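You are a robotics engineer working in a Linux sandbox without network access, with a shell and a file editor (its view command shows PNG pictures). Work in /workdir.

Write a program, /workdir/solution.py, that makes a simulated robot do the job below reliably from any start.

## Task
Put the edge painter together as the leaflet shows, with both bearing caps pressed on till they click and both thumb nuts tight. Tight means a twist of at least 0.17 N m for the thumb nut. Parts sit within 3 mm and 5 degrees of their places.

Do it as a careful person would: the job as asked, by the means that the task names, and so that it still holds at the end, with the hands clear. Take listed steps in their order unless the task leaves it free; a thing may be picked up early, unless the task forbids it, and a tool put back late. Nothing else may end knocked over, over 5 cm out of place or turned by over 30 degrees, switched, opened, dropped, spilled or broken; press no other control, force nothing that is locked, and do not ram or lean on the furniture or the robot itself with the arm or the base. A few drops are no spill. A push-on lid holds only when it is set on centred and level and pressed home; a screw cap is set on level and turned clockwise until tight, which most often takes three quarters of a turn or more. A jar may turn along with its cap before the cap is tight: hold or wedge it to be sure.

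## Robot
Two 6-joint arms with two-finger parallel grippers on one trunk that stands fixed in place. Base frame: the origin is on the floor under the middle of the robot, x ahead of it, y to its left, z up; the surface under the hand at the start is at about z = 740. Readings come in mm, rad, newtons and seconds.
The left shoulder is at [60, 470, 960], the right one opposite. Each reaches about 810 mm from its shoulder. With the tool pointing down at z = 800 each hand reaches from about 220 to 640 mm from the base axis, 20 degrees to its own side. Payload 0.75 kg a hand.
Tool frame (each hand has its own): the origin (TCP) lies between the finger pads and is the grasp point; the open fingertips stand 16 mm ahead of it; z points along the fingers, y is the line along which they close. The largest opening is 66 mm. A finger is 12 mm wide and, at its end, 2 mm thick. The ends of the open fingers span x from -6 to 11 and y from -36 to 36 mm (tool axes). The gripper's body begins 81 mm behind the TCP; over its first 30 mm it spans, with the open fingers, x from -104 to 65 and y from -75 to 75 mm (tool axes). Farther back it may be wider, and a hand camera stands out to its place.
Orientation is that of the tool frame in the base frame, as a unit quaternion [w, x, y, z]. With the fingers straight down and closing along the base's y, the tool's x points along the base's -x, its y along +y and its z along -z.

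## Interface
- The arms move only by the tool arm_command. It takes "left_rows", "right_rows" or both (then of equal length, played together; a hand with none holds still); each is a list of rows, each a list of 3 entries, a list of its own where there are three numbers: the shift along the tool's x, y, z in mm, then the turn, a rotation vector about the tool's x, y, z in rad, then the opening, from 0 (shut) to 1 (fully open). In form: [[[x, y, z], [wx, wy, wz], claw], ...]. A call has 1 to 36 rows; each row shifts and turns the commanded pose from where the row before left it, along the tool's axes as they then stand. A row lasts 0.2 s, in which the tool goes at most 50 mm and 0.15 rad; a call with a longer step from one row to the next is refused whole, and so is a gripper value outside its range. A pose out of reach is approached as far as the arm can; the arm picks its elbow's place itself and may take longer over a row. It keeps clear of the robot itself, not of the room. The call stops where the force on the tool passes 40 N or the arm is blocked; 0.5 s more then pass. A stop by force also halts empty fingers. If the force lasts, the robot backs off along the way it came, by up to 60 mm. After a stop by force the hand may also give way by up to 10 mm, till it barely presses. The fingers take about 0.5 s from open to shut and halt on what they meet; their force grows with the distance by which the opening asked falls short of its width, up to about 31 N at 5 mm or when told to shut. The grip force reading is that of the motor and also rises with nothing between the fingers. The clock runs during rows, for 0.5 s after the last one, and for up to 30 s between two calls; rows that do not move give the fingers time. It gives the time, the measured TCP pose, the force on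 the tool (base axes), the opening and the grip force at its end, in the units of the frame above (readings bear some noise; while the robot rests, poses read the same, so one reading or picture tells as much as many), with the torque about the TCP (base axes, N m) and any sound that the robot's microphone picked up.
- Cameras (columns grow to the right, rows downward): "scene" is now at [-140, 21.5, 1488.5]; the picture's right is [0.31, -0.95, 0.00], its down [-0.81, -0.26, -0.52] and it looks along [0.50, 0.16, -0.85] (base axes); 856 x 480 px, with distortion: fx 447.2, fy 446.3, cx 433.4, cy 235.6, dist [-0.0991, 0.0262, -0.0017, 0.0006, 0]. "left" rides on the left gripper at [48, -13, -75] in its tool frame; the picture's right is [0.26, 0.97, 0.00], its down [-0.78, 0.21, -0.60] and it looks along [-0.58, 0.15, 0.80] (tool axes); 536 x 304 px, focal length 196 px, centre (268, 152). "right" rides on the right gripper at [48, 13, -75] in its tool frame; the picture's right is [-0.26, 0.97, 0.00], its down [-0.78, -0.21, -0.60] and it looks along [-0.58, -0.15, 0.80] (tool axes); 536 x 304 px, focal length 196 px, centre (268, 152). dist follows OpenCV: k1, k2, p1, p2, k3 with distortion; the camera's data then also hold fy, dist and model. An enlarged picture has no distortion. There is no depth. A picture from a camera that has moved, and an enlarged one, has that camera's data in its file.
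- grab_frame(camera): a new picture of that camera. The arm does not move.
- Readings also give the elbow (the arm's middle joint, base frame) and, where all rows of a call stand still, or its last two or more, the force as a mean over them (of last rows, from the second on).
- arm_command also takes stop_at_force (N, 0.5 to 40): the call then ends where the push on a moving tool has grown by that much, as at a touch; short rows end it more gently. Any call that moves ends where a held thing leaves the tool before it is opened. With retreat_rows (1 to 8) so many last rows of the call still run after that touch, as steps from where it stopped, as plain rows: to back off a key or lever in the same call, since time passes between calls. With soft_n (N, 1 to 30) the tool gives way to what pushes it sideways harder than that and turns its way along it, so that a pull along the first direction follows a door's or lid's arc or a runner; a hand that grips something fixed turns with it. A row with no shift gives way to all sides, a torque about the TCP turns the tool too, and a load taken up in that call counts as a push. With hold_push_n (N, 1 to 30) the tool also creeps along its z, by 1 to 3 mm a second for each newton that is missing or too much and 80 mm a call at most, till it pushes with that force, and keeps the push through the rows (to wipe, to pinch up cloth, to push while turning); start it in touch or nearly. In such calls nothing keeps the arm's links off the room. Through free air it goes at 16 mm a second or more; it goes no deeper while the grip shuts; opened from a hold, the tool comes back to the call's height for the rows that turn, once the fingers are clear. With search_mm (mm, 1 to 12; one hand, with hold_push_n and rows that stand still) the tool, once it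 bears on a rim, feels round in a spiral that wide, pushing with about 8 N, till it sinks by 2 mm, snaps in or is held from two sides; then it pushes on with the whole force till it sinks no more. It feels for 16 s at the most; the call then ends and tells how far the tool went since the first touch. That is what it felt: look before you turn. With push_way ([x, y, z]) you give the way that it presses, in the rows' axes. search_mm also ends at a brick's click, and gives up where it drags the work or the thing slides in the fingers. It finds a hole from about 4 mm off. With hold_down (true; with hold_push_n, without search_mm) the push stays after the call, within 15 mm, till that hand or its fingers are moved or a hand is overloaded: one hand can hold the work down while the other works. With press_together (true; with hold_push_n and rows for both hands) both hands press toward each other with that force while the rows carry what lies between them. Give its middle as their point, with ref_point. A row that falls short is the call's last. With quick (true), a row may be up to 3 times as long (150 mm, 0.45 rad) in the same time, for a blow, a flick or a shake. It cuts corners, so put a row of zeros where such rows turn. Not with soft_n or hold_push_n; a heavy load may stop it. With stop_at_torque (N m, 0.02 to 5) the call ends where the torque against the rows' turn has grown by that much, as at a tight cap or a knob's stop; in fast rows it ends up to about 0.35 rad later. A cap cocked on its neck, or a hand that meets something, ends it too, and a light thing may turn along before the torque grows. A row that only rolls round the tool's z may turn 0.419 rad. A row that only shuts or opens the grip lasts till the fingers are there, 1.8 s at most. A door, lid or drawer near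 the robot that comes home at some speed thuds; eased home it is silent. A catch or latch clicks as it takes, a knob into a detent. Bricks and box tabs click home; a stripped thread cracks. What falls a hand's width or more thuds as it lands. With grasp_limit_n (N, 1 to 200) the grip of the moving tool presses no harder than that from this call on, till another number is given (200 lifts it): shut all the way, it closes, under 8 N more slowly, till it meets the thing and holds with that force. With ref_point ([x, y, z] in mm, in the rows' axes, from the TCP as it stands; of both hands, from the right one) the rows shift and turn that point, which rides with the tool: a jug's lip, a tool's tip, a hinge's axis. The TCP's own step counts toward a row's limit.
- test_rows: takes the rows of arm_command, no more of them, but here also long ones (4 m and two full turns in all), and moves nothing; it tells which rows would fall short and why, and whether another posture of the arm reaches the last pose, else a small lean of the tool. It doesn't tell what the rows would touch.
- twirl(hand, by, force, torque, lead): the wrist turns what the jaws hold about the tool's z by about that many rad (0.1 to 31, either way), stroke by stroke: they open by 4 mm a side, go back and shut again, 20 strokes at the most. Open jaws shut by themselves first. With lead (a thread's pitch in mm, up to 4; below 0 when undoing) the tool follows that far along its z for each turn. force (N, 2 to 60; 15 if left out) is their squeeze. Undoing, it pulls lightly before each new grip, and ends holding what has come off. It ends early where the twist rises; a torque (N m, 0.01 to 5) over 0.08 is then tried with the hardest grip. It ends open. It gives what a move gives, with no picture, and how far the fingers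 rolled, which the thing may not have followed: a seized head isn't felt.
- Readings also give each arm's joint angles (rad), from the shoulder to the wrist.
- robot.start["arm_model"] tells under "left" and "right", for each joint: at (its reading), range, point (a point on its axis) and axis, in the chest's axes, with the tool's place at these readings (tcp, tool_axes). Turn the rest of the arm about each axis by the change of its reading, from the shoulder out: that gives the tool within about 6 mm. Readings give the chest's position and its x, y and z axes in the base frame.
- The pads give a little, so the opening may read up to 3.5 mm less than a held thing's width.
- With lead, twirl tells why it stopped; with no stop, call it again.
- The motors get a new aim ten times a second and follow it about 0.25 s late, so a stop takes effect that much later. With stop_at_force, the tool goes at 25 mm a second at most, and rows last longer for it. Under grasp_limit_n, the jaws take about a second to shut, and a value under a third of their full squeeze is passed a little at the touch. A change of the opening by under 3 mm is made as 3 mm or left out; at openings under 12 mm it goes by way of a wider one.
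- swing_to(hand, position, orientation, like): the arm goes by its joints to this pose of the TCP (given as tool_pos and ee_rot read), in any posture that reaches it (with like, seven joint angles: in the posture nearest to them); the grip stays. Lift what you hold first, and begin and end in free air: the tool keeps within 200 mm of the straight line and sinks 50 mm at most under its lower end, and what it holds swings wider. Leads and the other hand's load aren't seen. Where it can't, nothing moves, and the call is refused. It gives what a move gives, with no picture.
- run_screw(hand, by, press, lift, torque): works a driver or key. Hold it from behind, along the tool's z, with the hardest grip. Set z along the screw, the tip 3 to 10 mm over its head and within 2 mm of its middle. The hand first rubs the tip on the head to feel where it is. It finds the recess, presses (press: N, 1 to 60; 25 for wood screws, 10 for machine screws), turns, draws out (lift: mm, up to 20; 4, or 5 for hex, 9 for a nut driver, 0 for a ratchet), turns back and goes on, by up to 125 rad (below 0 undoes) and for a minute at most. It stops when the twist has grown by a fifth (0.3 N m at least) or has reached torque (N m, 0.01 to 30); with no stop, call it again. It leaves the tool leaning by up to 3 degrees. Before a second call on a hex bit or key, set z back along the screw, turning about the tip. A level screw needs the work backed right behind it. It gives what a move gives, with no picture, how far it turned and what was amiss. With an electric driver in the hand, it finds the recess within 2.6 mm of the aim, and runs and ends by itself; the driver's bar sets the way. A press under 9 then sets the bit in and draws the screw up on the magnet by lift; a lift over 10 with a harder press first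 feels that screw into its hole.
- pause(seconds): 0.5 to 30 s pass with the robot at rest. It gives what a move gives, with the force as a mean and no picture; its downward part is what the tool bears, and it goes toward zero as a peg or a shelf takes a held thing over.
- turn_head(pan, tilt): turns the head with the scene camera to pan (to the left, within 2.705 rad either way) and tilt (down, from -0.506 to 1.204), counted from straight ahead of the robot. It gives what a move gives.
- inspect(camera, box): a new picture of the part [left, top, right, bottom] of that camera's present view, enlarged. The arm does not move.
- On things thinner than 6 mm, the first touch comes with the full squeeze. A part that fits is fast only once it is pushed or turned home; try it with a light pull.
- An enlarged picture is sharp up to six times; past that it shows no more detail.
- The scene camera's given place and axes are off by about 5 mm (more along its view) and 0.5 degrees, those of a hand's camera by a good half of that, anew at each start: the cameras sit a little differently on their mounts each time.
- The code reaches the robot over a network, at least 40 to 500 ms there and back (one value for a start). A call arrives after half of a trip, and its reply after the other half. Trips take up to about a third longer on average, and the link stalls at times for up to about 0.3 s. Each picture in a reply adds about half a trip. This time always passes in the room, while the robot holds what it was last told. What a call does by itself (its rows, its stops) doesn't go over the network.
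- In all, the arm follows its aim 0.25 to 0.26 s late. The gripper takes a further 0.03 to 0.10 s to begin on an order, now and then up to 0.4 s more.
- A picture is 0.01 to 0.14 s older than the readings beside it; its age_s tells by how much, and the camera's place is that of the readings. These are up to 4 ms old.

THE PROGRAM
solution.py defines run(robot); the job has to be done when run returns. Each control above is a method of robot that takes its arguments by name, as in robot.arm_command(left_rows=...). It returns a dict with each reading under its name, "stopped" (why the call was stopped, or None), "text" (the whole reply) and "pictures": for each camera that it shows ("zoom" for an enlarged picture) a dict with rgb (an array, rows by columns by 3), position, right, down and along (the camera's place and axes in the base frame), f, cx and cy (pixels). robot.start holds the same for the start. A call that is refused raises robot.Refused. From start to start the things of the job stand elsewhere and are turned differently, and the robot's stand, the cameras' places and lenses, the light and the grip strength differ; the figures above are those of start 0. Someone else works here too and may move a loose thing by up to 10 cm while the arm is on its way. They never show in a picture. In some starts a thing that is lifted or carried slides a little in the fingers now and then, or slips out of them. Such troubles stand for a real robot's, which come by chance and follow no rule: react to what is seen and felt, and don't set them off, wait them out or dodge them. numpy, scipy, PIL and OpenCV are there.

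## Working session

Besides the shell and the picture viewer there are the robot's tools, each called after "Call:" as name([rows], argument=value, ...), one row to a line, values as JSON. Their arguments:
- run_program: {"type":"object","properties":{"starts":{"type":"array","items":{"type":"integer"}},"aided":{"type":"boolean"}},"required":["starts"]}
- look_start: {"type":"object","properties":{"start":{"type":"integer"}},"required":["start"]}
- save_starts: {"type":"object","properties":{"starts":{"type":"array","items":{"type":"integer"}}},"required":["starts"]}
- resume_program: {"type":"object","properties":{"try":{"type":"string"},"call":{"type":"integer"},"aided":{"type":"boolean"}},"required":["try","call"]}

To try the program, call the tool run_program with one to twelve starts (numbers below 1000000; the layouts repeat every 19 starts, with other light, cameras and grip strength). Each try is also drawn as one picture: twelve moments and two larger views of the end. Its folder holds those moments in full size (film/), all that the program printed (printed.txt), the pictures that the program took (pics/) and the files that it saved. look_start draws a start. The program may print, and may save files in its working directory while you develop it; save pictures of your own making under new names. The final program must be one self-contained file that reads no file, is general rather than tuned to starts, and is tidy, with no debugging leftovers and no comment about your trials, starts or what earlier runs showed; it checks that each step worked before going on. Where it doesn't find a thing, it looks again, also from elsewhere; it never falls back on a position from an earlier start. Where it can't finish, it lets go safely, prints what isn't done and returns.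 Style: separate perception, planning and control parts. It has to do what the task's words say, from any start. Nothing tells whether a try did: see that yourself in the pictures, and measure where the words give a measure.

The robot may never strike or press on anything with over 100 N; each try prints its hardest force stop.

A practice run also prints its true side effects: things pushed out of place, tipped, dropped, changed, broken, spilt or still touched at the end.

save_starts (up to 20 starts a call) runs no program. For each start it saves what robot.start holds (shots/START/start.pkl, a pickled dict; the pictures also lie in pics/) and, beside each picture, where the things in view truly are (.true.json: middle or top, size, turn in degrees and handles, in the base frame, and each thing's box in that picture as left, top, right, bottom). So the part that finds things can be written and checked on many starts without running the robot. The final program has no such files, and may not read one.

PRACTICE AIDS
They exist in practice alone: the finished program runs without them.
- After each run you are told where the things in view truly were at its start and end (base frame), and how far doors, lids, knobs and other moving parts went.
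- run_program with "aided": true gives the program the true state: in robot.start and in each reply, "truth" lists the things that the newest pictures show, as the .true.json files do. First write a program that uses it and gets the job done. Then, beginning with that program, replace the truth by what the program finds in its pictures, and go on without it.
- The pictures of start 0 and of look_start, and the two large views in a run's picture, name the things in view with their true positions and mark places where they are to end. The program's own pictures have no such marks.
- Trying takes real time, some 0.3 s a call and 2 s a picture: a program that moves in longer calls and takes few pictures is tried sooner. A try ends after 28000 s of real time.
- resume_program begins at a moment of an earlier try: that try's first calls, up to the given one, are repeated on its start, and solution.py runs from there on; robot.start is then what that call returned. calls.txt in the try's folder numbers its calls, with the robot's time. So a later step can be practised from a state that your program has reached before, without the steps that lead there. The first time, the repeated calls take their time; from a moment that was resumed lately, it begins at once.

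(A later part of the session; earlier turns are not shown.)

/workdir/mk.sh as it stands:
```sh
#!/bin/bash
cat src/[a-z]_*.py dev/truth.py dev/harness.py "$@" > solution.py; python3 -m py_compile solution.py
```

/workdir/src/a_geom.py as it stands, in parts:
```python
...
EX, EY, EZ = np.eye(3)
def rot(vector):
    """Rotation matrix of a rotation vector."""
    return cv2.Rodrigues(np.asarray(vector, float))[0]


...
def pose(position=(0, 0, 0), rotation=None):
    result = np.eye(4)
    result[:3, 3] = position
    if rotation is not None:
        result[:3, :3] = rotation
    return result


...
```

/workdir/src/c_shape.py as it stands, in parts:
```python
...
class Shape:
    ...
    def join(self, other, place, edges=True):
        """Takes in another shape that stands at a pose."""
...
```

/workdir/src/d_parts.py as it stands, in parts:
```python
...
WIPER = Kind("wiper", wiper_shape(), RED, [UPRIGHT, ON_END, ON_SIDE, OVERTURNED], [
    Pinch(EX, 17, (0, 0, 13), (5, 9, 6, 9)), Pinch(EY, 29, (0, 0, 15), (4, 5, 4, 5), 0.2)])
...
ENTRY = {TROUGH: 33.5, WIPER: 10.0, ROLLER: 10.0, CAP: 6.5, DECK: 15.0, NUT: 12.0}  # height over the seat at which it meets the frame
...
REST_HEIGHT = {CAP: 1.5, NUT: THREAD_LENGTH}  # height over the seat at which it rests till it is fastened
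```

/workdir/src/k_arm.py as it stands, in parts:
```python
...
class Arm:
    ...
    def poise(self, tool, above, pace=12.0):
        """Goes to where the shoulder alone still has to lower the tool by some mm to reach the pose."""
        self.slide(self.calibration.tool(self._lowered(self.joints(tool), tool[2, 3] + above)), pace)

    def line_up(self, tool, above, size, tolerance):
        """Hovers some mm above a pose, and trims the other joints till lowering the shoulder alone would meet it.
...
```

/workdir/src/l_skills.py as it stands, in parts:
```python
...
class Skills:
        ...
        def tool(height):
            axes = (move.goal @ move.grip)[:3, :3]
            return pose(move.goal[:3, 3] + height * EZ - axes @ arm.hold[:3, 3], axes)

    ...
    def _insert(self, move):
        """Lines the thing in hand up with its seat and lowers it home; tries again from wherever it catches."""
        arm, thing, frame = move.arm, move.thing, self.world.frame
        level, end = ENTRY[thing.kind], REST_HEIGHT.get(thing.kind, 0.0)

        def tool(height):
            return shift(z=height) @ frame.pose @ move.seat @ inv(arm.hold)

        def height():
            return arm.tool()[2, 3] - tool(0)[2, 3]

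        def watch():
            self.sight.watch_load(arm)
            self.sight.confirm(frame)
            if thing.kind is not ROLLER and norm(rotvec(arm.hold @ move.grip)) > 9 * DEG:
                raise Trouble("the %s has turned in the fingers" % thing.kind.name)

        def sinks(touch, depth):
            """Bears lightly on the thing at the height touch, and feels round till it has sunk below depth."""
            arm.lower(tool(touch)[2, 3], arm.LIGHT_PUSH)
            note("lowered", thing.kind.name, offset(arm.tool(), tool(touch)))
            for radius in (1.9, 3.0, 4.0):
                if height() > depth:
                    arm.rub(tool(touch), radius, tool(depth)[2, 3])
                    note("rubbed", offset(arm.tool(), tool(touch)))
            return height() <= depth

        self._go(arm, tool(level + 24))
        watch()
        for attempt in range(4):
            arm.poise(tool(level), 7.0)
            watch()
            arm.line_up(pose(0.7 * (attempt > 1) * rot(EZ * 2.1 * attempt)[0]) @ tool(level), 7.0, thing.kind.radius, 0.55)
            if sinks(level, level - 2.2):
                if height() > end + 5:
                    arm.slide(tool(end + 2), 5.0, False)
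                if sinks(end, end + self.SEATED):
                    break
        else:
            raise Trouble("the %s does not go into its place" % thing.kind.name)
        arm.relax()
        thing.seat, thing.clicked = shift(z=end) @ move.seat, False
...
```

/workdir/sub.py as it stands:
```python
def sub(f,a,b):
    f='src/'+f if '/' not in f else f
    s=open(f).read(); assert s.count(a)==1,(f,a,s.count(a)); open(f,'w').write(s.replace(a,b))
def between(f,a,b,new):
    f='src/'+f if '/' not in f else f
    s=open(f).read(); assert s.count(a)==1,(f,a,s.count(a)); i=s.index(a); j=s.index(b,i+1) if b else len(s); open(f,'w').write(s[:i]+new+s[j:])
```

```bash
cd /workdir && awk '$1>=57 && $1<=560' runs/046_start144/notes.txt | grep -v "lined up\|measured\|settled\|guess\|  shut" | cut -c1-150 | head -170
```

```text
57 look right [-0.2 0.1 -0.4 | 0.1 0.2 0.0] sup 0.79 n 2814 fr75 cr73 de84 wi82 nu78 ca82 2.9s
57 MOVE trough left w36 lean 0>0 skew 0 [581. 296.] -> [336.  54.] 
62 look left [0.5 -1.0 -0.0 | 0.0 -0.0 -0.1] sup 0.57 n 2765 fr75 cr78 ro74 de82 tr16 wi81 ca83 2.6s
62 TROUBLE the trough is not where it was
69 found trough [652.96  23.23 762.02] [ 0. -0. -1.]
69 MOVE frame left w57 lean 15>15 skew 0 [556. 153.] -> [511. 243.] 
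72 look left [0.3 -0.2 0.4 | 0.1 -0.0 -0.0] sup 0.73 n 3092 fr78 cr77 ro78 tr33 wi79 nu78 ca78 2.0s
75 look left [0.0 0.1 -0.2 | -0.0 0.0 -0.0] sup 0.73 n 2511 fr78 cr81 ro83 tr28 wi81 nu77 ca83 1.1s
85 look left [0.2 -0.2 -0.2 | 0.0 -0.2 -0.0] sup 0.80 n 1752 fr78 cr81 ro79 1.2s
85 dragged [4.3 -13.1 -0.2 | -0.0 0.2 -3.4]
85 STATE trough
92 look left [0.4 -0.2 -0.1 | 0.1 -0.0 0.0] sup 0.70 n 694 de85 tr47 wi83 1.1s
92 rest trough 0.50 [ 0.  1. -0.]
92 TROUBLE the trough is not where it was
95 STATE trough
99    at seat trough [-0.8 0.9 -0.4 | 0.7 -2.1 1.9] 0.40 191 0.09
99 found trough [612.89 240.17 793.02] [ 0. -0.  1.]
99 MOVE trough left w56 lean 7>7 skew 0 [613. 240.] -> [516. 230.] seat
102 look left [0.2 0.0 -0.1 | -0.1 -0.1 -0.0] sup 0.60 n 1071 fr83 tr34 wi84 0.9s
102 TROUBLE the trough is not where it was
106 STATE trough
110    at seat trough [-0.4 0.6 -0.2 | -0.6 -1.6 1.7] 0.41 202 0.10
110 found trough [612.27 239.19 815.02] [-0. -0. -1.]
113 look left [0.1 0.1 -0.2 | -0.0 0.1 0.0] sup 0.68 n 2146 fr71 de81 tr35 wi80 2.2s
113 rest trough 0.36 [ 0. -0. -1.]
113 TROUBLE the trough is not where it was
116 STATE trough
120    at seat trough [-0.4 0.5 -0.2 | -0.1 -2.5 1.6] 0.41 193 0.10
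120 found trough False False
123 look left [-0.1 0.4 -0.1 | 0.0 0.1 0.0] sup 0.76 n 3893 fr76 cr81 ro83 de84 nu85 nu83 ca83 ca83 2.3s
123    at seat trough [0.0 0.0 0.0 | 0.0 0.0 0.0] 0.00 0 -0.30
123 found trough False False
123    at seat trough [-0.0 -0.7 -1.2 | 1.1 1.8 0.3] 0.52 210 0.23
123 found trough [664.23 261.73 740.04] [-0. -0.  1.]
123 MOVE trough left w56 lean 37>37 skew 0 [664. 262.] -> [277.  75.] 
126 look left [-0.3 0.1 0.2 | 0.0 -0.1 0.1] sup 0.79 n 711 fr79 tr80 1.1s
129 look left [-0.5 0.3 0.0 | 0.1 0.0 -0.1] sup 0.79 n 533 tr78 1.2s
135 look left [0.0 -0.0 -0.0 | -0.0 -0.0 0.0] sup 0.78 n 12  0.7s
135 TROUBLE the left camera's view makes no sense
137 STATE trough
137 MOVE trough left w56 lean 37>37 skew 0 [671. 258.] -> [297.  94.] 
141 look left [-0.1 -0.0 -0.6 | 0.1 0.2 0.0] sup 0.84 n 448  1.0s
141 hold trough [-0.5 0.2 0.1 | 0.0 -0.0 0.4] 0.82 474
146 release [1.5 -0.9 0.3 | -0.2 -0.2 -0.1]
151 look left [0.0 -0.0 0.1 | -0.0 -0.0 -0.0] sup 0.83 n 1079 de85 tr81 1.0s
151 put down [1.9 -1.4 -0.1 | -0.0 0.2 0.1]
151 MOVE trough left w56 lean 0>0 skew 0 [298.  93.] -> [516. 229.] seat
154 look left [-0.2 0.0 -0.1 | 0.0 -0.1 0.0] sup 0.80 n 2680 fr74 cr80 ro76 de82 tr83 wi83 ca85 ca86 1.7s
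157 look left [0.1 -0.1 0.1 | 0.0 -0.0 -0.0] sup 0.80 n 1963 fr72 cr80 ro80 tr83 wi85 ca84 1.7s
163 look left [-0.0 -0.0 -0.1 | -0.0 -0.0 0.0] sup 0.79 n 1241 fr71 cr81 ro80 wi86 ca84 1.2s
163 hold trough [-0.1 0.1 0.0 | 0.1 -0.2 -0.1] 0.83 480
165 STATE insert
168 look left [0.3 0.1 0.2 | 0.0 -0.0 0.1] sup 0.78 n 1563 fr77 ca84 1.2s
168 hold trough [0.1 0.1 0.0 | 0.1 0.1 0.0] 0.83 480
171 look left [0.0 -0.1 -0.2 | -0.0 0.0 -0.0] sup 0.77 n 1406 fr77 ca84 1.4s
171 hold trough [0.0 -0.0 -0.0 | 0.1 0.1 0.0] 0.83 480
179 lowered trough [0.2 -0.6 0.3 | -0.2 -0.1 -0.0]
189 rubbed [1.5 -1.0 -0.0 | -0.0 -0.2 0.0]
199 rubbed [-1.4 0.2 -0.1 | 0.2 0.8 -0.1]
209 rubbed [-0.7 0.8 -2.3 | 0.1 0.5 -0.3]
212 lowered trough [4.1 -1.0 22.5 | -0.7 -1.4 0.0]
222 rubbed [4.1 -1.0 22.0 | -0.6 -0.8 0.1]
232 rubbed [3.3 -0.8 21.6 | -0.4 -0.4 0.3]
242 rubbed [2.0 -0.5 21.4 | -0.8 0.3 0.1]
246 look left [0.3 0.1 -0.2 | 0.0 -0.0 0.0] sup 0.78 n 1390 fr76 ca84 1.4s
246 hold trough [5.6 0.1 -4.9 | -0.5 28.0 0.3] 0.80 498
246 TROUBLE the trough has turned in the fingers
248 STATE trough
248 MOVE trough left w56 lean 29>30 skew 0 [298.  93.] -> [336.  54.] 
251 look left [-0.1 -0.1 -0.2 | -0.1 0.1 0.0] sup 0.80 n 732 de84 nu81 1.2s
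251 hold trough [-0.1 -0.1 0.2 | 0.2 0.2 0.2] 0.84 496
255 release [0.8 -0.3 0.2 | -0.3 -0.6 0.1]
260 look left [-0.1 -0.1 -0.2 | 0.0 -0.0 -0.0] sup 0.80 n 1500 de82 tr84 nu76 ca85 1.5s
260 put down [2.0 -0.4 -0.1 | -0.1 0.1 0.4]
260 MOVE trough left w56 lean 0>0 skew 0 [338.  54.] -> [516. 230.] seat
263 look left [0.3 -0.0 -0.2 | 0.0 0.1 0.0] sup 0.76 n 2927 fr75 cr80 ro80 de84 tr83 ca83 ca84 1.5s
266 look left [-0.1 0.0 0.1 | -0.0 0.0 0.0] sup 0.80 n 2124 fr77 cr80 ro81 de81 tr83 ca83 3.6s
271 look left [0.0 -0.0 -0.1 | 0.0 -0.0 -0.0] sup 0.78 n 1232 fr75 cr80 ro81 ca84 1.3s
271 hold trough [-0.5 0.1 0.0 | -0.1 -0.4 -0.0] 0.84 478
273 STATE insert
276 look left [0.0 0.2 -0.0 | -0.0 0.0 0.0] sup 0.72 n 3351 fr77 cr74 ro79 de82 wi81 nu71 nu74 ca81 ca85 1.3s
276 hold trough [0.2 -0.0 -0.1 | 0.1 0.2 0.0] 0.82 478
279 look left [0.0 -0.2 -0.0 | -0.0 -0.0 -0.0] sup 0.75 n 2906 fr77 cr76 ro81 de82 wi77 nu75 nu83 ca82 1.1s
279 hold trough [-0.0 0.0 -0.1 | 0.1 0.1 0.0] 0.83 480
283 lowered trough [-1.6 1.1 -7.0 | 0.2 0.3 0.2]
286 lowered trough [-0.3 0.4 0.0 | 0.2 0.2 0.1]
291 look left [0.2 -0.1 -0.5 | -0.0 0.0 -0.0] sup 0.73 n 2918 fr74 cr80 ro82 de81 wi80 nu84 nu82 ca83 1.7s
291 seated trough [-0.6 -0.6 0.2 | -0.6 0.5 0.1] 0.82 446
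291 STATE wiper
295 MOVE wiper left w29 lean 30>30 skew 0 [566.  20.] -> [316.  34.] 
299 look left [0.1 0.2 -0.1 | 0.1 0.1 -0.0] sup 0.80 n 1001 fr68 de83 wi83 nu77 ca82 0.9s
302 look left [0.2 0.3 -0.1 | 0.0 -0.0 0.0] sup 0.81 n 565 de80 wi83 nu26 1.5s
316 look left [-0.1 -0.0 -0.1 | -0.0 0.0 -0.0] sup 0.82 n 359 de82 nu66 0.9s
316 hold wiper [-0.2 0.1 0.0 | 0.1 -0.3 0.2] 0.85 120
322 look left [0.1 0.0 0.1 | 0.0 0.0 -0.0] sup 0.81 n 539 de77 1.0s
322 hold wiper [-0.1 0.0 0.2 | -0.0 -0.0 0.0] 0.85 120
325 release [1.4 -0.3 -0.2 | 0.4 0.0 -0.2]
330 look left [0.1 0.0 0.0 | -0.0 0.1 0.0] sup 0.83 n 864 cr76 de81 wi84 ca85 1.2s
330 put down [0.9 0.1 -0.1 | -0.0 -0.0 0.3]
330 MOVE wiper left w17 lean 0>0 skew 0 [317.  35.] -> [492. 240.] seat
333 look left [-0.3 -0.1 -0.1 | -0.0 -0.1 -0.1] sup 0.79 n 1957 fr74 cr82 ro81 de77 wi84 nu80 ca85 1.9s
336 look left [-0.0 0.0 -0.1 | 0.0 0.0 0.0] sup 0.78 n 1423 fr61 cr83 ro84 de72 wi80 nu82 1.0s
341 look left [0.0 -0.0 0.1 | 0.0 0.0 -0.0] sup 0.78 n 870 fr76 cr84 ro84 de73 1.1s
341 hold wiper [-0.7 0.2 0.1 | -0.0 -0.1 0.3] 0.83 234
343 STATE insert
346 look left [-0.1 0.0 0.1 | -0.0 -0.0 0.0] sup 0.75 n 2474 fr74 cr80 ro81 de82 nu80 ca83 ca80 1.6s
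346 hold wiper [-0.0 -0.0 0.1 | -0.1 0.3 -0.0] 0.81 216
349 look left [0.1 0.1 -0.0 | 0.0 -0.0 0.0] sup 0.76 n 2208 fr76 cr79 ro82 de83 nu83 ca80 ca79 1.3s
349 hold wiper [-0.0 0.0 0.0 | 0.1 0.2 -0.1] 0.82 218
353 lowered wiper [-0.8 -1.5 -0.4 | -0.1 -0.6 -0.0]
363 rubbed [1.7 -1.8 -0.2 | 0.5 -0.7 -0.0]
373 rubbed [0.9 -0.1 -0.7 | 0.7 -0.3 -0.1]
383 rubbed [-1.1 1.0 -1.3 | 0.8 0.2 -0.0]
387 look left [0.1 -0.1 -0.2 | 0.0 -0.0 -0.0] sup 0.74 n 2324 fr73 cr78 ro79 de82 nu85 ca80 ca82 1.3s
387 hold wiper [-0.0 0.0 -0.0 | 0.2 -0.1 -0.2] 0.83 218
393 lowered wiper [1.1 -0.6 -0.6 | -0.1 0.3 -0.0]
403 rubbed [2.3 -0.9 -0.7 | 0.3 -0.0 -0.2]
411 rubbed [-3.6 2.4 -2.2 | 1.3 1.7 -0.2]
414 lowered wiper [-0.7 0.1 0.3 | 0.2 0.3 -0.1]
419 look left [-0.1 0.2 -0.4 | -0.1 0.0 0.0] sup 0.71 n 2773 fr68 cr84 ro81 de82 nu74 nu77 ca80 ca77 1.2s
419 seated trough [-10.3 0.7 2.9 | 0.2 7.8 0.1] 0.76 270
422 look left [-0.0 0.1 0.1 | 0.0 0.0 0.0] sup 0.71 n 2547 fr61 cr80 ro75 ca79 0.9s
422 seated trough [-9.5 0.6 3.8 | 0.6 7.0 0.1] 0.84 462
425 look left [0.1 0.0 -0.4 | -0.0 0.0 -0.0] sup 0.72 n 2271 fr62 cr80 ro81 ca75 0.9s
425 seated trough [-10.0 0.4 3.4 | 0.0 8.0 0.1] 0.80 370
425 TROUBLE the trough does not sit in its place
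428 STATE trough
432 MOVE wiper left w17 lean 8>0 skew 0 [500. 236.] -> [277. 115.] 
435 look left [0.0 0.1 -0.2 | -0.1 0.1 -0.0] sup 0.72 n 3185 fr74 cr82 ro76 de82 tr81 wi83 nu69 nu75 ca83 ca68 1.1s
438 look left [0.4 -0.2 -0.1 | 0.1 0.1 -0.0] sup 0.67 n 2518 fr72 cr79 ro84 de81 tr47 wi53 nu84 nu78 ca83 ca79 2.0s
445 look left [-0.2 0.0 0.0 | -0.0 -0.1 -0.0] sup 0.76 n 1842 fr75 cr82 ro82 de83 tr78 ca82 ca85 1.5s
445 hold wiper [0.2 0.2 -0.1 | -0.1 -0.2 0.3] 0.81 180
450 look left [-0.1 0.1 0.0 | 0.0 -0.1 -0.1] sup 0.79 n 905 cr85 de83 nu81 ca84 0.8s
450 hold wiper [0.1 0.1 -0.1 | -0.3 0.2 -0.2] 0.80 216
454 release [0.3 -0.4 -0.7 | 0.3 0.1 -0.1]
459 look left [-0.1 0.1 0.1 | 0.0 0.1 -0.0] sup 0.80 n 1553 cr84 ro81 de83 wi83 nu81 ca84 1.1s
459 put down [0.8 -0.0 -0.1 | 0.0 0.0 -0.5]
459 MOVE trough left w56 lean 10>7 skew 0 [525. 225.] -> [516. 230.] seat
462 look left [-0.7 -0.1 -0.2 | 0.2 -0.2 -0.1] sup 0.75 n 1910 fr72 tr83 ca77 0.8s
465 look left [0.3 0.1 0.2 | -0.0 0.0 -0.0] sup 0.74 n 1622 fr70 tr82 1.3s
471 look left [0.1 -0.0 -0.1 | -0.0 0.0 0.0] sup 0.72 n 1190 fr74 0.9s
471 hold trough [-0.6 -0.1 0.0 | 0.7 0.3 -0.3] 0.84 356
473 STATE insert
476 look left [-0.1 0.0 0.0 | -0.0 0.0 0.0] sup 0.69 n 3372 fr73 cr80 ro80 de82 nu72 nu76 ca81 ca83 1.1s
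476 hold trough [0.5 0.1 2.8 | -0.4 -0.3 0.4] 0.82 482
479 look left [-0.0 0.0 -0.2 | 0.0 0.0 0.0] sup 0.69 n 3356 fr74 cr76 ro81 de81 nu74 nu73 ca83 ca83 1.3s
479 hold trough [-0.1 0.0 -0.0 | -0.1 -0.0 -0.1] 0.83 482
481 lowered trough [-1.3 0.8 -5.8 | 0.2 0.3 -0.1]
484 lowered trough [-1.2 1.0 0.7 | -0.2 0.2 -0.0]
489 look left [0.2 0.0 0.0 | 0.0 -0.0 -0.0] sup 0.67 n 3533 fr73 cr79 ro81 de81 nu69 nu76 ca80 ca86 1.0s
489 seated trough [0.5 -0.6 0.4 | 0.0 0.2 0.3] 0.85 414
489 STATE wiper
496 look left [-0.0 -0.0 -0.1 | -0.0 -0.0 -0.0] sup 0.77 n 2602 fr74 cr81 ro83 de83 ca80 0.9s
496 seated trough [-0.0 -0.8 0.7 | -0.1 1.0 0.8] 0.80 410
496 MOVE wiper left w17 lean 0>0 skew 0 [277. 115.] -> [491. 241.] seat
499 look left [-0.1 -0.0 0.3 | 0.0 0.0 -0.0] sup 0.80 n 1626 cr83 ro77 de84 wi85 nu83 ca84 0.9s
502 look left [-0.0 0.2 0.1 | 0.1 0.0 -0.0] sup 0.79 n 1157 cr85 de84 wi80 nu79 ca84 1.2s
512 look left [-0.0 -0.2 -0.2 | 0.0 -0.0 -0.0] sup 0.77 n 613 cr85 de84 nu85 ca77 0.9s
512 hold wiper [-0.1 0.3 0.0 | -0.0 -0.3 0.1] 0.79 220
514 STATE insert
517 look left [-0.1 -0.1 0.1 | -0.1 -0.1 -0.0] sup 0.76 n 2530 fr77 cr82 ro81 de82 nu82 ca83 ca80 1.0s
517 hold wiper [0.0 -0.1 0.1 | -0.1 0.3 0.0] 0.82 220
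520 look left [0.0 0.1 -0.1 | 0.0 0.0 0.0] sup 0.76 n 2239 fr76 cr80 ro80 de83 nu82 ca82 ca81 1.1s
520 hold wiper [-0.1 0.1 -0.1 | 0.1 0.2 0.2] 0.83 216
523 lowered wiper [0.9 -0.5 -0.4 | -0.3 -0.3 0.0]
533 rubbed [-0.2 -0.0 -1.0 | 0.2 0.0 0.1]
535 rubbed [-3.6 -0.1 -3.4 | -0.1 1.3 0.1]
538 lowered wiper [-1.8 0.7 0.1 | -0.0 0.3 0.2]
543 look left [-0.9 0.5 0.2 | -0.1 -0.4 0.1] sup 0.69 n 2880 fr67 cr83 ro80 de83 nu69 nu72 ca79 ca76 1.5s
543 seated trough [-4.9 -0.5 4.0 | 0.3 8.5 0.7] 0.81 242
```

```bash
cd /workdir && cat > dev/ws.py <<'EOF'
import glob,re,sys
for d in sorted(sum([glob.glob('runs/%s_start*'%r) for r in sys.argv[1:]],[])):
    try: L=open(d+'/notes.txt').read().splitlines()
    except: continue
    out=[];on=False
    for l in L:
        if 'lowered wiper' in l: on=True;out.append('L'+re.search(r'\[(.*?) \|',l).group(1).replace(' ',','))
        elif 'lowered' in l: on=False
        elif 'rubbed' in l and on: out.append('r'+re.search(r'\[(.*?) \|',l).group(1).replace(' ',','))
        elif 'TROUBLE the trough does not' in l: out.append('**T**')
    print(d[5:],' '.join(out)[:230])
EOF
python3 dev/ws.py 040 041 046; sed -n '/^def wiper_shape/,/^def /p;/^def trough_shape/,/^def /p' src/d_parts.py
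```

```text
040_start75 L-1.1,-1.2,-6.7 L-1.6,-1.7,-0.8
040_start76 L-0.7,0.4,-4.1 L-0.3,0.2,0.3
040_start77 L0.4,-0.6,-0.2 r-0.7,1.5,-5.8 L-0.7,1.4,-0.2
040_start78 L-1.4,0.5,-5.9 L-1.3,0.5,-0.7
040_start79 L-0.9,1.7,-5.7 L-1.0,1.3,1.2
040_start80 L-0.7,-1.0,-4.7 L-0.1,0.6,-0.4
040_start81 L-0.3,0.8,-4.4 L-0.2,-0.2,-0.3
040_start82 L0.6,0.9,-0.9 r0.6,-0.5,-0.8 r1.2,0.4,-0.7 r-0.2,0.1,-4.5 L-0.3,1.6,-0.6
040_start83 L0.5,-0.8,-0.5 r-0.3,1.0,-6.2 L-0.3,0.9,-0.1
040_start84 L0.0,1.6,-4.4 L-0.4,1.4,-0.2
040_start85 L-0.0,-0.0,-1.2 r-1.0,-0.1,-6.6 L0.1,-0.1,2.5
040_start86 L0.1,-0.8,-0.6 r-0.0,1.2,-5.8 L0.0,1.5,-0.5
041_start103 L-0.4,0.1,-4.1 L0.1,0.0,-0.3
041_start104 L0.9,-1.4,-0.3 r0.2,1.0,-6.6 L0.4,0.9,-0.1
041_start110 L-0.6,0.5,-4.9 L-1.1,0.5,-0.9
041_start87 L-0.5,-0.4,-0.7 r0.6,-1.0,-0.5 r-0.3,-0.6,-0.6 r-0.4,1.9,-6.3 L-0.9,2.2,-0.5
041_start88 L0.1,-0.1,-4.0 L-0.2,1.7,-0.3
041_start89 L-0.7,0.4,-0.9 r-0.0,-0.2,-1.0 r-2.5,-0.1,-6.1 L-2.4,-0.5,-0.1
041_start90 L0.5,0.9,-1.2 r-0.6,0.2,-6.1 L-0.5,-0.3,-1.2
041_start91 L-0.7,1.6,-6.0 L-0.9,1.2,-0.5
041_start92 L-1.4,0.3,-3.8 L-0.5,0.8,-0.4
041_start93 L-1.2,1.0,-5.4 L-1.2,1.4,-0.6
041_start94 L-1.3,-2.6,-4.6 L0.4,-2.1,-0.1
041_start97 L-0.1,1.0,-1.2 r0.2,0.2,-1.0 r-1.2,0.5,-8.9 L-1.1,0.3,-0.9
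046_start133 L0.3,-0.5,-3.4 L-0.2,0.3,-0.5
046_start134 L0.2,1.0,-0.1 r0.6,-0.5,-4.6 L-0.2,0.7,-0.0
046_start135 L-0.9,0.4,-6.3 L-1.0,-0.1,-0.9
046_start136 L-0.6,1.3,-4.8 L0.5,0.3,0.4
046_start137 L-0.4,-0.7,-3.9 L-0.0,0.2,-0.2
046_start138 L0.3,-1.6,-0.6 r-0.9,1.4,-4.5 L-0.3,-0.6,0.4
046_start139 L-0.7,2.6,-6.9 L-0.8,1.8,-0.1
046_start140 L-0.2,1.2,-3.5 L-0.6,0.9,-0.4
046_start141 L-0.4,1.1,-1.1 r0.2,2.4,-4.3 L-1.0,1.1,0.3
046_start142 L-0.1,0.1,-1.4 r0.9,2.0,-1.8 r-0.9,-2.9,-6.3 L-0.1,-2.2,2.4
046_start143 L1.0,0.7,-0.3 r0.1,2.0,-0.6 r-5.4,-1.7,-4.4 L0.5,1.2,-0.2 **T** L0.3,-0.1,0.0 r-1.0,-0.7,-6.2 L-0.4,-0.6,-0.3
046_start144 L-0.8,-1.5,-0.4 r1.7,-1.8,-0.2 r0.9,-0.1,-0.7 r-1.1,1.0,-1.3 L1.1,-0.6,-0.6 r2.3,-0.9,-0.7 r-3.6,2.4,-2.2 L-0.7,0.1,0.3 **T** L0.9,-0.5,-0.4 r-0.2,-0.0,-1.0 r-3.6,-0.1,-3.4 L-1.8,0.7,0.1 **T** L-1.5,0.1,-3.8 L-0.7,0.5,-0.4
def trough_shape():
    shape = Shape(1.5)
    shape.prism([(-28, -18), (28, -18), (28, 18), (-28, 18)], 2, 0, 22, 1.0, corner=3)
    shape.prism([(-25, -15), (-25, 15), (25, 15), (25, -15)], 2, 0, 22, 0.8, (0, 0, 1), 1.5)
    for k in (1, -1):
        shape.block((25 * k, -16, 0), (28 * k, 16, 22), 0.6)
        shape.block((-26, 15 * k, 0), (26, 18 * k, 22), 0.6)
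    shape.block((-26, -16, 0), (26, 16, 3), 0.6)
    return shape


def wiper_shape():
def wiper_shape():
    shape = Shape(1.0)
    shape.prism([(0, -8.5), (22, -8.5), (22, 8.5), (0, 8.5), (0, 2), (9, 2), (9, -2), (0, -2)], 1, -14.5, 14.5, 0.4)
    shape.block((-8.5, -14.5, 9), (8.5, 14.5, 22), 0.35)
    for k in (1, -1):
        shape.block((2 * k, -14.5, 0), (8.5 * k, 14.5, 22), 0.35)
    return shape


def roller_shape():
```

```bash
cd /workdir && cat src/h_sight.py | sed -n 1,250p; grep -n -B1 -A14 "def seats\|def free_seats\|WIPER" src/f_world.py | head -80
```

```text
def zoom_box(picture, points, most):
    """A box of the picture's own proportions round points that are given in the camera's axes."""
    pixels = picture.project(points).clip(0, picture.size)
    low, high = pixels.min(0), pixels.max(0)
    size = picture.size * np.clip(((high - low) / picture.size).max(), 1 / most, 0.6)
    corner = ((low + high - size) / 2).clip(0, picture.size - size)
    return [int(v) for v in (*corner, *(corner + size))]


class Sight:
    """Takes pictures and keeps the world up to date. Each look through a hand's camera also corrects that arm's calibration."""
    FOUND, GOOD, SURE, CLEAR = 0.45, 0.6, 0.64, 0.75

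    def __init__(self, robot, world):
        self.robot, self.world = robot, world
        self.scene_camera = None
        self.pictures, self.camera, self.bodies = None, None, None

    def _whole(self, camera):
        return Picture(self.robot.grab_frame(camera=camera)["pictures"][camera])

    def _enlarged(self, camera, whole, points):
        zoom = Picture(self.robot.inspect(camera=camera, box=zoom_box(whole, points, 4))["pictures"]["zoom"])
        zoom.drift = inv(whole.camera) @ zoom.camera
        return zoom

    def _find_mat(self, whole, plate):
        """Finds the mat, and with it the scene camera's true pose."""
        mounting, loose = spread((5, 5, 7), 0.5, whole.camera), spread((12, 12, 0.1), (0.05, 0.05, 1.5))
        camera, outline = Body(None, whole.camera, mounting), Body(MAT_OUTLINE, find_mat(whole), loose)
        fit([whole], camera, [outline, plate], (4.0, 2.5, 1.5))
        zoom = self._enlarged("scene", whole, apply(inv(camera.pose) @ outline.pose, corners((-200, -370, 0), (200, 330, 30))))
        fits = [(Body(None, camera.pose, mounting), Body(MAT, outline.pose @ shift(x), loose)) for x in range(-16, 25, 8)]
        for camera, mat in fits:
            camera.prior = whole.camera
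            fit([whole, zoom], camera, [mat, plate], (3.0, 1.8, 1.1))
        camera, mat = max(fits, key=lambda pair: pair[1].support)
        note("mat", mat.pose[:2, 3], mat.support)
        if mat.support < 0.55:
            raise Trouble("the mat is not to be seen")
        self.world.mat, self.scene_camera = mat.pose, camera.pose
        return zoom

    def survey(self):
        """Looks over the workplace with the scene camera: checks the things that are known, and seeks the lost ones."""
        world, whole, plate = self.world, self._whole("scene"), Body(PLATE, np.eye(4), shown=False)
        if world.mat is None:
            zoom = self._find_mat(whole, plate)
        else:
            zoom = self._enlarged("scene", whole, apply(inv(self.scene_camera) @ world.mat, corners((-200, -370, 0), (200, 330, 30))))
        standing = world.standing()
        camera = Body(None, self.scene_camera, spread(1, 0.1))
        bodies = [Body(shape, thing.pose, thing.covariance + spread((1, 1, 0), (0, 0, 1))) for thing, shape in standing]
        fit([zoom], camera, [Body(MAT, world.mat), plate] + bodies, (3.0, 1.8, 1.1))
        for (thing, _), body in zip(standing, bodies):
            if body.count >= 25 and body.support < 0.5:
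                note("survey misses", thing.kind.name, body.support, body.count)
                thing.lose()
        self._seek(zoom, Body(None, camera.pose), [plate], True)

    def _seek(self, picture, camera, hiders, wary):
        """Seeks the lost things in a picture; if wary, not where a closer look has found nothing."""
        world = self.world
        lost = world.lost()
        if not lost:
            return
        finder = Finder(picture, camera, world, hiders + [Body(shape, thing.pose) for thing, shape in world.standing()])
        for thing in lost:
            if thing is world.cradle and world.roller in lost:
                place = finder.take(FULL_CRADLE)
                if place is not None:
                    thing.put(place, 2, 3)
                    world.roller.put(place @ IN_CRADLE, 2, 3)
            if thing is world.frame:
                self._seek_frame(finder)
            elif thing.pose is None:
                self._seek_part(finder, thing, thing.empty_places if wary else ())
            thing.examined = thing.pose is not None and thing.kind is not CAP and thing.pose[2, 2] > 0.9
            note("found", thing.kind.name, thing.pose is not None and thing.pose[:3, 3], thing.pose is not None and thing.pose[2, :3])

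    def _seek_part(self, finder, thing, shunned):
        """Seeks a thing on the table. After trouble with it, it may also have come to lie on its seat or on the frame."""
        frame = self.world.frame.pose if thing.failures else None
        if frame is not None and (thing.kind is not WIPER or self.world.trough.done):
            thing.seat = finder.taken_seat(thing.kind, frame)
        place = finder.take(thing.kind, shunned, frame) if thing.seat is None else None
        if place is not None:
            thing.put(thing.likeliest(place), 2, 4)

    def _seek_frame(self, finder):
        """Seeks the frame with all that is seated on it."""
        frame = self.world.frame
        colours = [thing.kind.colour for thing in self.world.things if thing is frame or thing.seat is not None]
        headings = FRAME.twins[:1] if len(colours) > 1 else FRAME.twins
        place = finder.take(Kind(FRAME.name, self.world.assembly(), colours, FRAME.rests, twins=headings))
        if place is not None:
            frame.put(frame.likeliest(place), 2, 4)

    def seek_nearby(self):
        """Seeks the lost things in the last look."""
        for picture in self.pictures[::-1]:
            self._seek(picture, Body(self.camera.shape, self.camera.pose), [], False)

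    def _shoot(self, arm, focus):
        """A whole picture and an enlarged one of the focus, points in the tool's axes."""
        whole = self._whole(arm.hand)
        arm.note_camera(whole.camera)
        return [whole, self._enlarged(arm.hand, whole, apply(inv(arm.mount), focus))]

    def find_mount(self, arm):
        """Refines the camera's place on the hand from the edges of the fingers."""
        pictures = self._shoot(arm, corners((-5, -arm.gap / 2 - 6, -5), (12, arm.gap / 2 + 6, 20)))
        camera, fingers = Body(None, arm.mount, arm.mount_covariance), Body(Shape(1.5), np.eye(4))
        fingers.shape.samples = Gripper.shape(arm.gap).samples
        wide_fit(pictures, camera, [fingers], camera, 1000)
        note("mount", arm.hand, fingers.support, offset(camera.pose, arm.given_mount))
        if fingers.support > self.FOUND:
            arm.mount, arm.mount_covariance = camera.pose, camera.covariance

    @staticmethod
    def _hand(arm, loaded):
        hand = Shape(1).join(Gripper.shape(arm.gap), inv(arm.mount), False)
        return hand.join(arm.load.kind.shape, inv(arm.mount) @ arm.hold, False) if loaded else hand

    def look(self, arm, focus, unsure=None):
        """Looks at the focus, points in the room, and tells each standing thing whether it was seen.

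        A seated thing that is unsure has no say in where the frame stands.
        """
        world, pictures = self.world, self._shoot(arm, apply(inv(arm.tool()), focus))
        standing, hand, fits = world.standing(unsure), self._hand(arm, arm.load is not None), []
        for doubt in (0, 1, 4):
            arm.calibration.doubt(doubt)
            camera = Body(hand, *arm.calibration.camera(arm.q, arm.mount))
            things = {thing: Body(shape, thing.pose, thing.covariance) for thing, shape in standing}
            if unsure:
                things[unsure] = Body(unsure.kind.shape, world.frame.pose @ unsure.seat, shown=False)
            bodies = [Body(MAT, world.mat), *things.values()]
            if doubt or np.trace(camera.covariance[:3, :3]) > 3.0 ** 2:
                wide_fit(pictures, camera, bodies, camera)
            else:
                fit(pictures[:1], camera, bodies, (4.0, 2.5, 1.6))
                fit(pictures, camera, bodies, (3.0, 1.8, 1.1))
            leap = norm(offset(camera.pose, camera.prior)[:3]) * (doubt > 0 and arm.calibrated)
            fits.append((max(camera.support, bodies[0].support * (bodies[0].count > 120)) - 0.008 * leap, camera, things))
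            if fits[-1][0] > self.GOOD:
                break
        quality, camera, self.bodies = max(fits, key=lambda option: option[0])
        self.pictures, self.camera = pictures, camera
        if quality < self.FOUND or camera.count < 60:
            raise Trouble("the %s camera's view makes no sense" % arm.hand)
        arm.calibration.learn(arm.q, arm.mount, camera)
        for thing, body in self.bodies.items():
            self._adopt(thing, body)

    def _adopt(self, thing, body):
        thing.seen = body.count >= 20 and body.support > self.FOUND
        if thing.seen:
            thing.pose, thing.covariance = body.pose, body.covariance + spread((0.2, 0.2, 0.03), (0.03, 0.03, 0.15))

    def _others(self, thing):
        return [Body(body.shape, body.pose, shown=False) for other, body in self.bodies.items() if other is not thing]

    def _measure(self, thing, body, camera, wider, widest, enough=SURE):
        """Fits a body to the last look, first finely and then with wider spreads. A wider fit has to be clearly better."""
        pictures, others = self.pictures[::-1], self._others(thing)
        near, far = Body(body.shape, body.pose, wider), Body(body.shape, body.pose, widest)
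        fit(pictures, camera, [body] + others, (1.5, 1.1))
        fit(pictures, camera, [near] + others, (3.0, 1.8, 1.1))
        best = near if near.support > body.support + 0.05 else body
        if best.support < enough:
            wide_fit(pictures, camera, [far] + others, far, 4000)
        note("   measured", body.support, near.support, far.support)
        return far if far.support > max(best.support + 0.08, self.SURE) else best

    def look_at(self, arm, thing):
        """Looks at a standing thing, also if it has shifted a little. If it is not there, it is lost."""
        self.look(arm, thing.kind.box(thing.pose, 8))
        self.confirm(thing)

    def confirm(self, thing):
        """Makes sure that the last look showed a standing thing, and seeks it nearby if its edges were not clear."""
        body = self.bodies[thing]
        if body.support < self.CLEAR:
            again = Body(body.shape, body.prior, np.linalg.inv(body.information))
            other = self._measure(thing, again, Body(self.camera.shape, self.camera.pose),
                                  spread((2, 2, 0.1), (0.1, 0.1, 4)), spread((7, 7, 0.1), (0.1, 0.1, 10)))
            if other.support > body.support + 0.04:
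                note("sought", thing.kind.name, offset(other.pose, body.pose), body.support, other.support, other.count)
                body = self.bodies[thing] = other
                self._adopt(thing, body)
        if body.support < 0.5 or not thing.seen:
            thing.miss()
            raise Trouble("the %s is not where it was" % thing.kind.name)

    def watch_load(self, arm, lifted=True):
        """Looks at the thing in the hand and at what is round it, and measures how it is held."""
        thing = arm.load
        self.look(arm, thing.kind.box(arm.tool() @ arm.hold, 12))
        tool = self.camera.pose @ inv(arm.mount)
        if lifted:
            spreads = spread(0.15, 0.4), spread((1.0, 0.4, 1.0), (1.0, 2.0, 1.0), tool), spread((4, 1, 4), (3, 8, 3), tool)
        else:
            spreads = spread((1, 1, 0.12), 0.7), spread((1.5, 1.5, 0.2), 1.0), spread((3, 3, 1.5), 2.5)
        body = Body(thing.kind.shape, tool @ arm.hold, spreads[0])
        body = self._measure(thing, body, Body(self._hand(arm, False), self.camera.pose), *spreads[1:])
        note("hold", thing.kind.name, offset(inv(tool) @ body.pose, arm.hold), body.support, body.count)
        if body.support < self.FOUND:
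            raise Trouble("it is not to be seen how the %s is held" % thing.kind.name)
        arm.hold = inv(tool) @ body.pose

    def seat_error(self, arm, thing):
        """Looks at a thing that should be on its seat. Gives its measured pose on the frame, or None if it isn't seen."""
        frame = self.world.frame
        self.look(arm, thing.kind.box(frame.pose @ thing.seat, 10), thing)
        self.confirm(frame)
        body = Body(thing.kind.shape, frame.pose @ thing.seat, spread(0.8, 1.5))
        body = self._measure(thing, body, Body(self.camera.shape, self.camera.pose), spread(1.5, 2.5), spread(5, 10), 0.78)
        note("seated", thing.kind.name, offset(inv(frame.pose) @ body.pose, thing.seat), body.support, body.count)
        return inv(frame.pose) @ body.pose if body.support > 0.55 and body.count >= 20 else None

    def rest_of(self, arm, thing):
        """Looks closely at a thing to tell on which side it lies."""
        self.look(arm, thing.kind.box(thing.pose, 14))
        finder = Finder(self.pictures[1], Body(self.camera.shape, self.camera.pose), self.world, self._others(thing))
        foot = np.r_[thing.pose[:2, 3], apply(thing.pose, thing.kind.shape.skin)[:, 2].min()]
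        body, score = max(finder.fits(thing.kind, foot), key=lambda pair: pair[1], default=(None, 0))
        note("rest", thing.kind.name, score, body and body.pose[2, :3])
        if score > 0.55:
            body.pose = thing.likeliest(body.pose)
            self._adopt(thing, body)
            self.bodies[thing] = body
        self.confirm(thing)

    def hole_shade(self, place):
        """How bright the holes of a cap at this pose are against their face in the last look; None if that is not in view."""
        zoom = self.pictures[1]
        view = inv(self.camera.pose @ zoom.drift) @ place
        if -unit(inv(view)[:3, 3])[2] < 0.35:
            return None
        patch = grid((-1.2, -1.2), (1.2, 1.2), 0.4).reshape(-1, 3)
        light = [zoom.sample(zoom.rgb, zoom.project(apply(view, patch + (x, 0, -6)))[None]).mean() + 3 for x in (-9, 9, -3, 3)]
        note("holes", np.array(light), -unit(inv(view)[:3, 3])[2], max(light[:2]) / min(light[2:]))
        return max(light[:2]) / min(light[2:])
52-        self.frame, self.cradle, self.roller = Thing(FRAME), Thing(CRADLE), Thing(ROLLER)
53:        self.deck, self.trough, self.wiper = Thing(DECK), Thing(TROUGH), Thing(WIPER)
54-        self.caps, self.nuts = [Thing(CAP), Thing(CAP)], [Thing(NUT), Thing(NUT)]
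55-        self.things = [self.frame, self.cradle, self.roller, self.deck, self.trough, self.wiper, *self.nuts, *self.caps]
56-
57-    def assembly(self, without=None):
58-        """The frame with what is seated on it, as one shape."""
59-        shape = Shape(FRAME.shape.spacing).join(FRAME.shape, np.eye(4))
60-        for thing in self.things:
61-            if thing.seat is not None and thing is not without:
62-                shape.join(thing.kind.shape, thing.seat)
63-        return shape
64-
65-    def open_seats(self, kind):
66-        """The poses on the frame that a thing of this kind may still take."""
67-        taken = [thing.seat[:3, 3] for thing in self.things if thing.kind is kind and thing.seat is not None]
68-        spins = [np.eye(4)] if kind.axle is None else [turn(kind.axle, k * np.pi / 24) for k in range(-6, 7)]
69:        carrier = shift(self.trough.seat[0, 3] if kind is WIPER and self.trough.seat is not None else 0)
70-        seats = [seat for seat in SEATS[kind] if all(norm(seat[:2, 3] - other[:2]) > 5 for other in taken)]
71-        return np.array([carrier @ seat @ twin @ spin for seat in seats for twin in kind.twins if twin[2, 2] > 0 for spin in spins])
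72-
73-    def heard(self, sound):
74-        """Whether the microphone has picked up a sound since this was last asked."""
75-        there, self.sounds = sound in self.sounds, self.sounds.replace(sound, "")
76-        return there
77-
78-    def lost(self):
79-        return [thing for thing in self.things if thing.pose is None and thing.seat is None]
80-
81-    def standing(self, without=None):
82-        """The things that stand on the table, each with its shape."""
83-        return [(thing, self.assembly(without) if thing is self.frame else thing.kind.shape)
```

```bash
cd /workdir && python3 - <<'EOF'
from sub import *
sub('l_skills.py','''        level, end = ENTRY[thing.kind], REST_HEIGHT.get(thing.kind, 0.0)
''','''        level, end = ENTRY[thing.kind], REST_HEIGHT.get(thing.kind, 0.0)
        radii = (1.9,) if thing.kind is WIPER else (1.9, 3.0, 4.0)  # wider circles of the wiper would drag the trough along
''')
sub('l_skills.py','''            for radius in (1.9, 3.0, 4.0):''','''            for radius in radii:''')
sub('l_skills.py','''        for attempt in range(4):
            arm.poise(tool(level), 7.0)
            watch()
            arm.line_up(pose(0.7 * (attempt > 1) * rot(EZ * 2.1 * attempt)[0]) @ tool(level), 7.0, thing.kind.radius, 0.55)
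''','''        for aside in ((0, 0, 0), (-1, 0.4, 0), (1, -0.4, 0), (0, 0, 0)):
            arm.poise(tool(level), 7.0)
            watch()
            arm.line_up(pose(frame.pose[:3, :3] @ aside) @ tool(level), 7.0, thing.kind.radius, 0.55)
''')
EOF
./mk.sh; ls runs/046_start144/state_* runs/046_start143/state_* | tr '\n' ' '; cat rs.sh; cat dev/x34.py
```

```text
runs/046_start143/state_135.pkl runs/046_start143/state_153.pkl runs/046_start143/state_174.pkl runs/046_start143/state_192.pkl runs/046_start143/state_241.pkl runs/046_start143/state_289.pkl runs/046_start143/state_307.pkl runs/046_start143/state_329.pkl runs/046_start143/state_348.pkl runs/046_start143/state_366.pkl runs/046_start143/state_384.pkl runs/046_start143/state_452.pkl runs/046_start143/state_483.pkl runs/046_start143/state_554.pkl runs/046_start143/state_586.pkl runs/046_start143/state_605.pkl runs/046_start143/state_627.pkl runs/046_start143/state_645.pkl runs/046_start143/state_662.pkl runs/046_start143/state_797.pkl runs/046_start143/state_817.pkl runs/046_start143/state_840.pkl runs/046_start144/state_1014.pkl runs/046_start144/state_106.pkl runs/046_start144/state_1146.pkl runs/046_start144/state_116.pkl runs/046_start144/state_1196.pkl runs/046_start144/state_1216.pkl runs/046_start144/state_137.pkl runs/046_start144/state_165.pkl runs/046_start144/state_248.pkl runs/046_start144/state_273.pkl runs/046_start144/state_291.pkl runs/046_start144/state_343.pkl runs/046_start144/state_428.pkl runs/046_start144/state_473.pkl runs/046_start144/state_489.pkl runs/046_start144/state_514.pkl runs/046_start144/state_552.pkl runs/046_start144/state_603.pkl runs/046_start144/state_622.pkl runs/046_start144/state_642.pkl runs/046_start144/state_662.pkl runs/046_start144/state_680.pkl runs/046_start144/state_685.pkl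 runs/046_start144/state_702.pkl runs/046_start144/state_722.pkl runs/046_start144/state_776.pkl runs/046_start144/state_805.pkl runs/046_start144/state_85.pkl runs/046_start144/state_878.pkl runs/046_start144/state_908.pkl runs/046_start144/state_933.pkl runs/046_start144/state_95.pkl runs/046_start144/state_951.pkl runs/046_start144/state_996.pkl #!/bin/bash
# rs.sh RUN CALL [extra files]: build a solution that resumes from a saved state
d=runs/$1; n=$2; shift; shift
echo "STATE=($n,'$(base64 -w0 $d/state_$n.pkl)')" > /tmp/state.py; ./mk.sh /tmp/state.py "$@"
def main(robot):
    job=Job(robot)
    for a in job.skills.arms: a.jump(a.q)
    try: job.assemble()
    except Trouble as t: print('Giving up',t)
    job.leave();print([t.kind.name for t in job.unfinished()])
```

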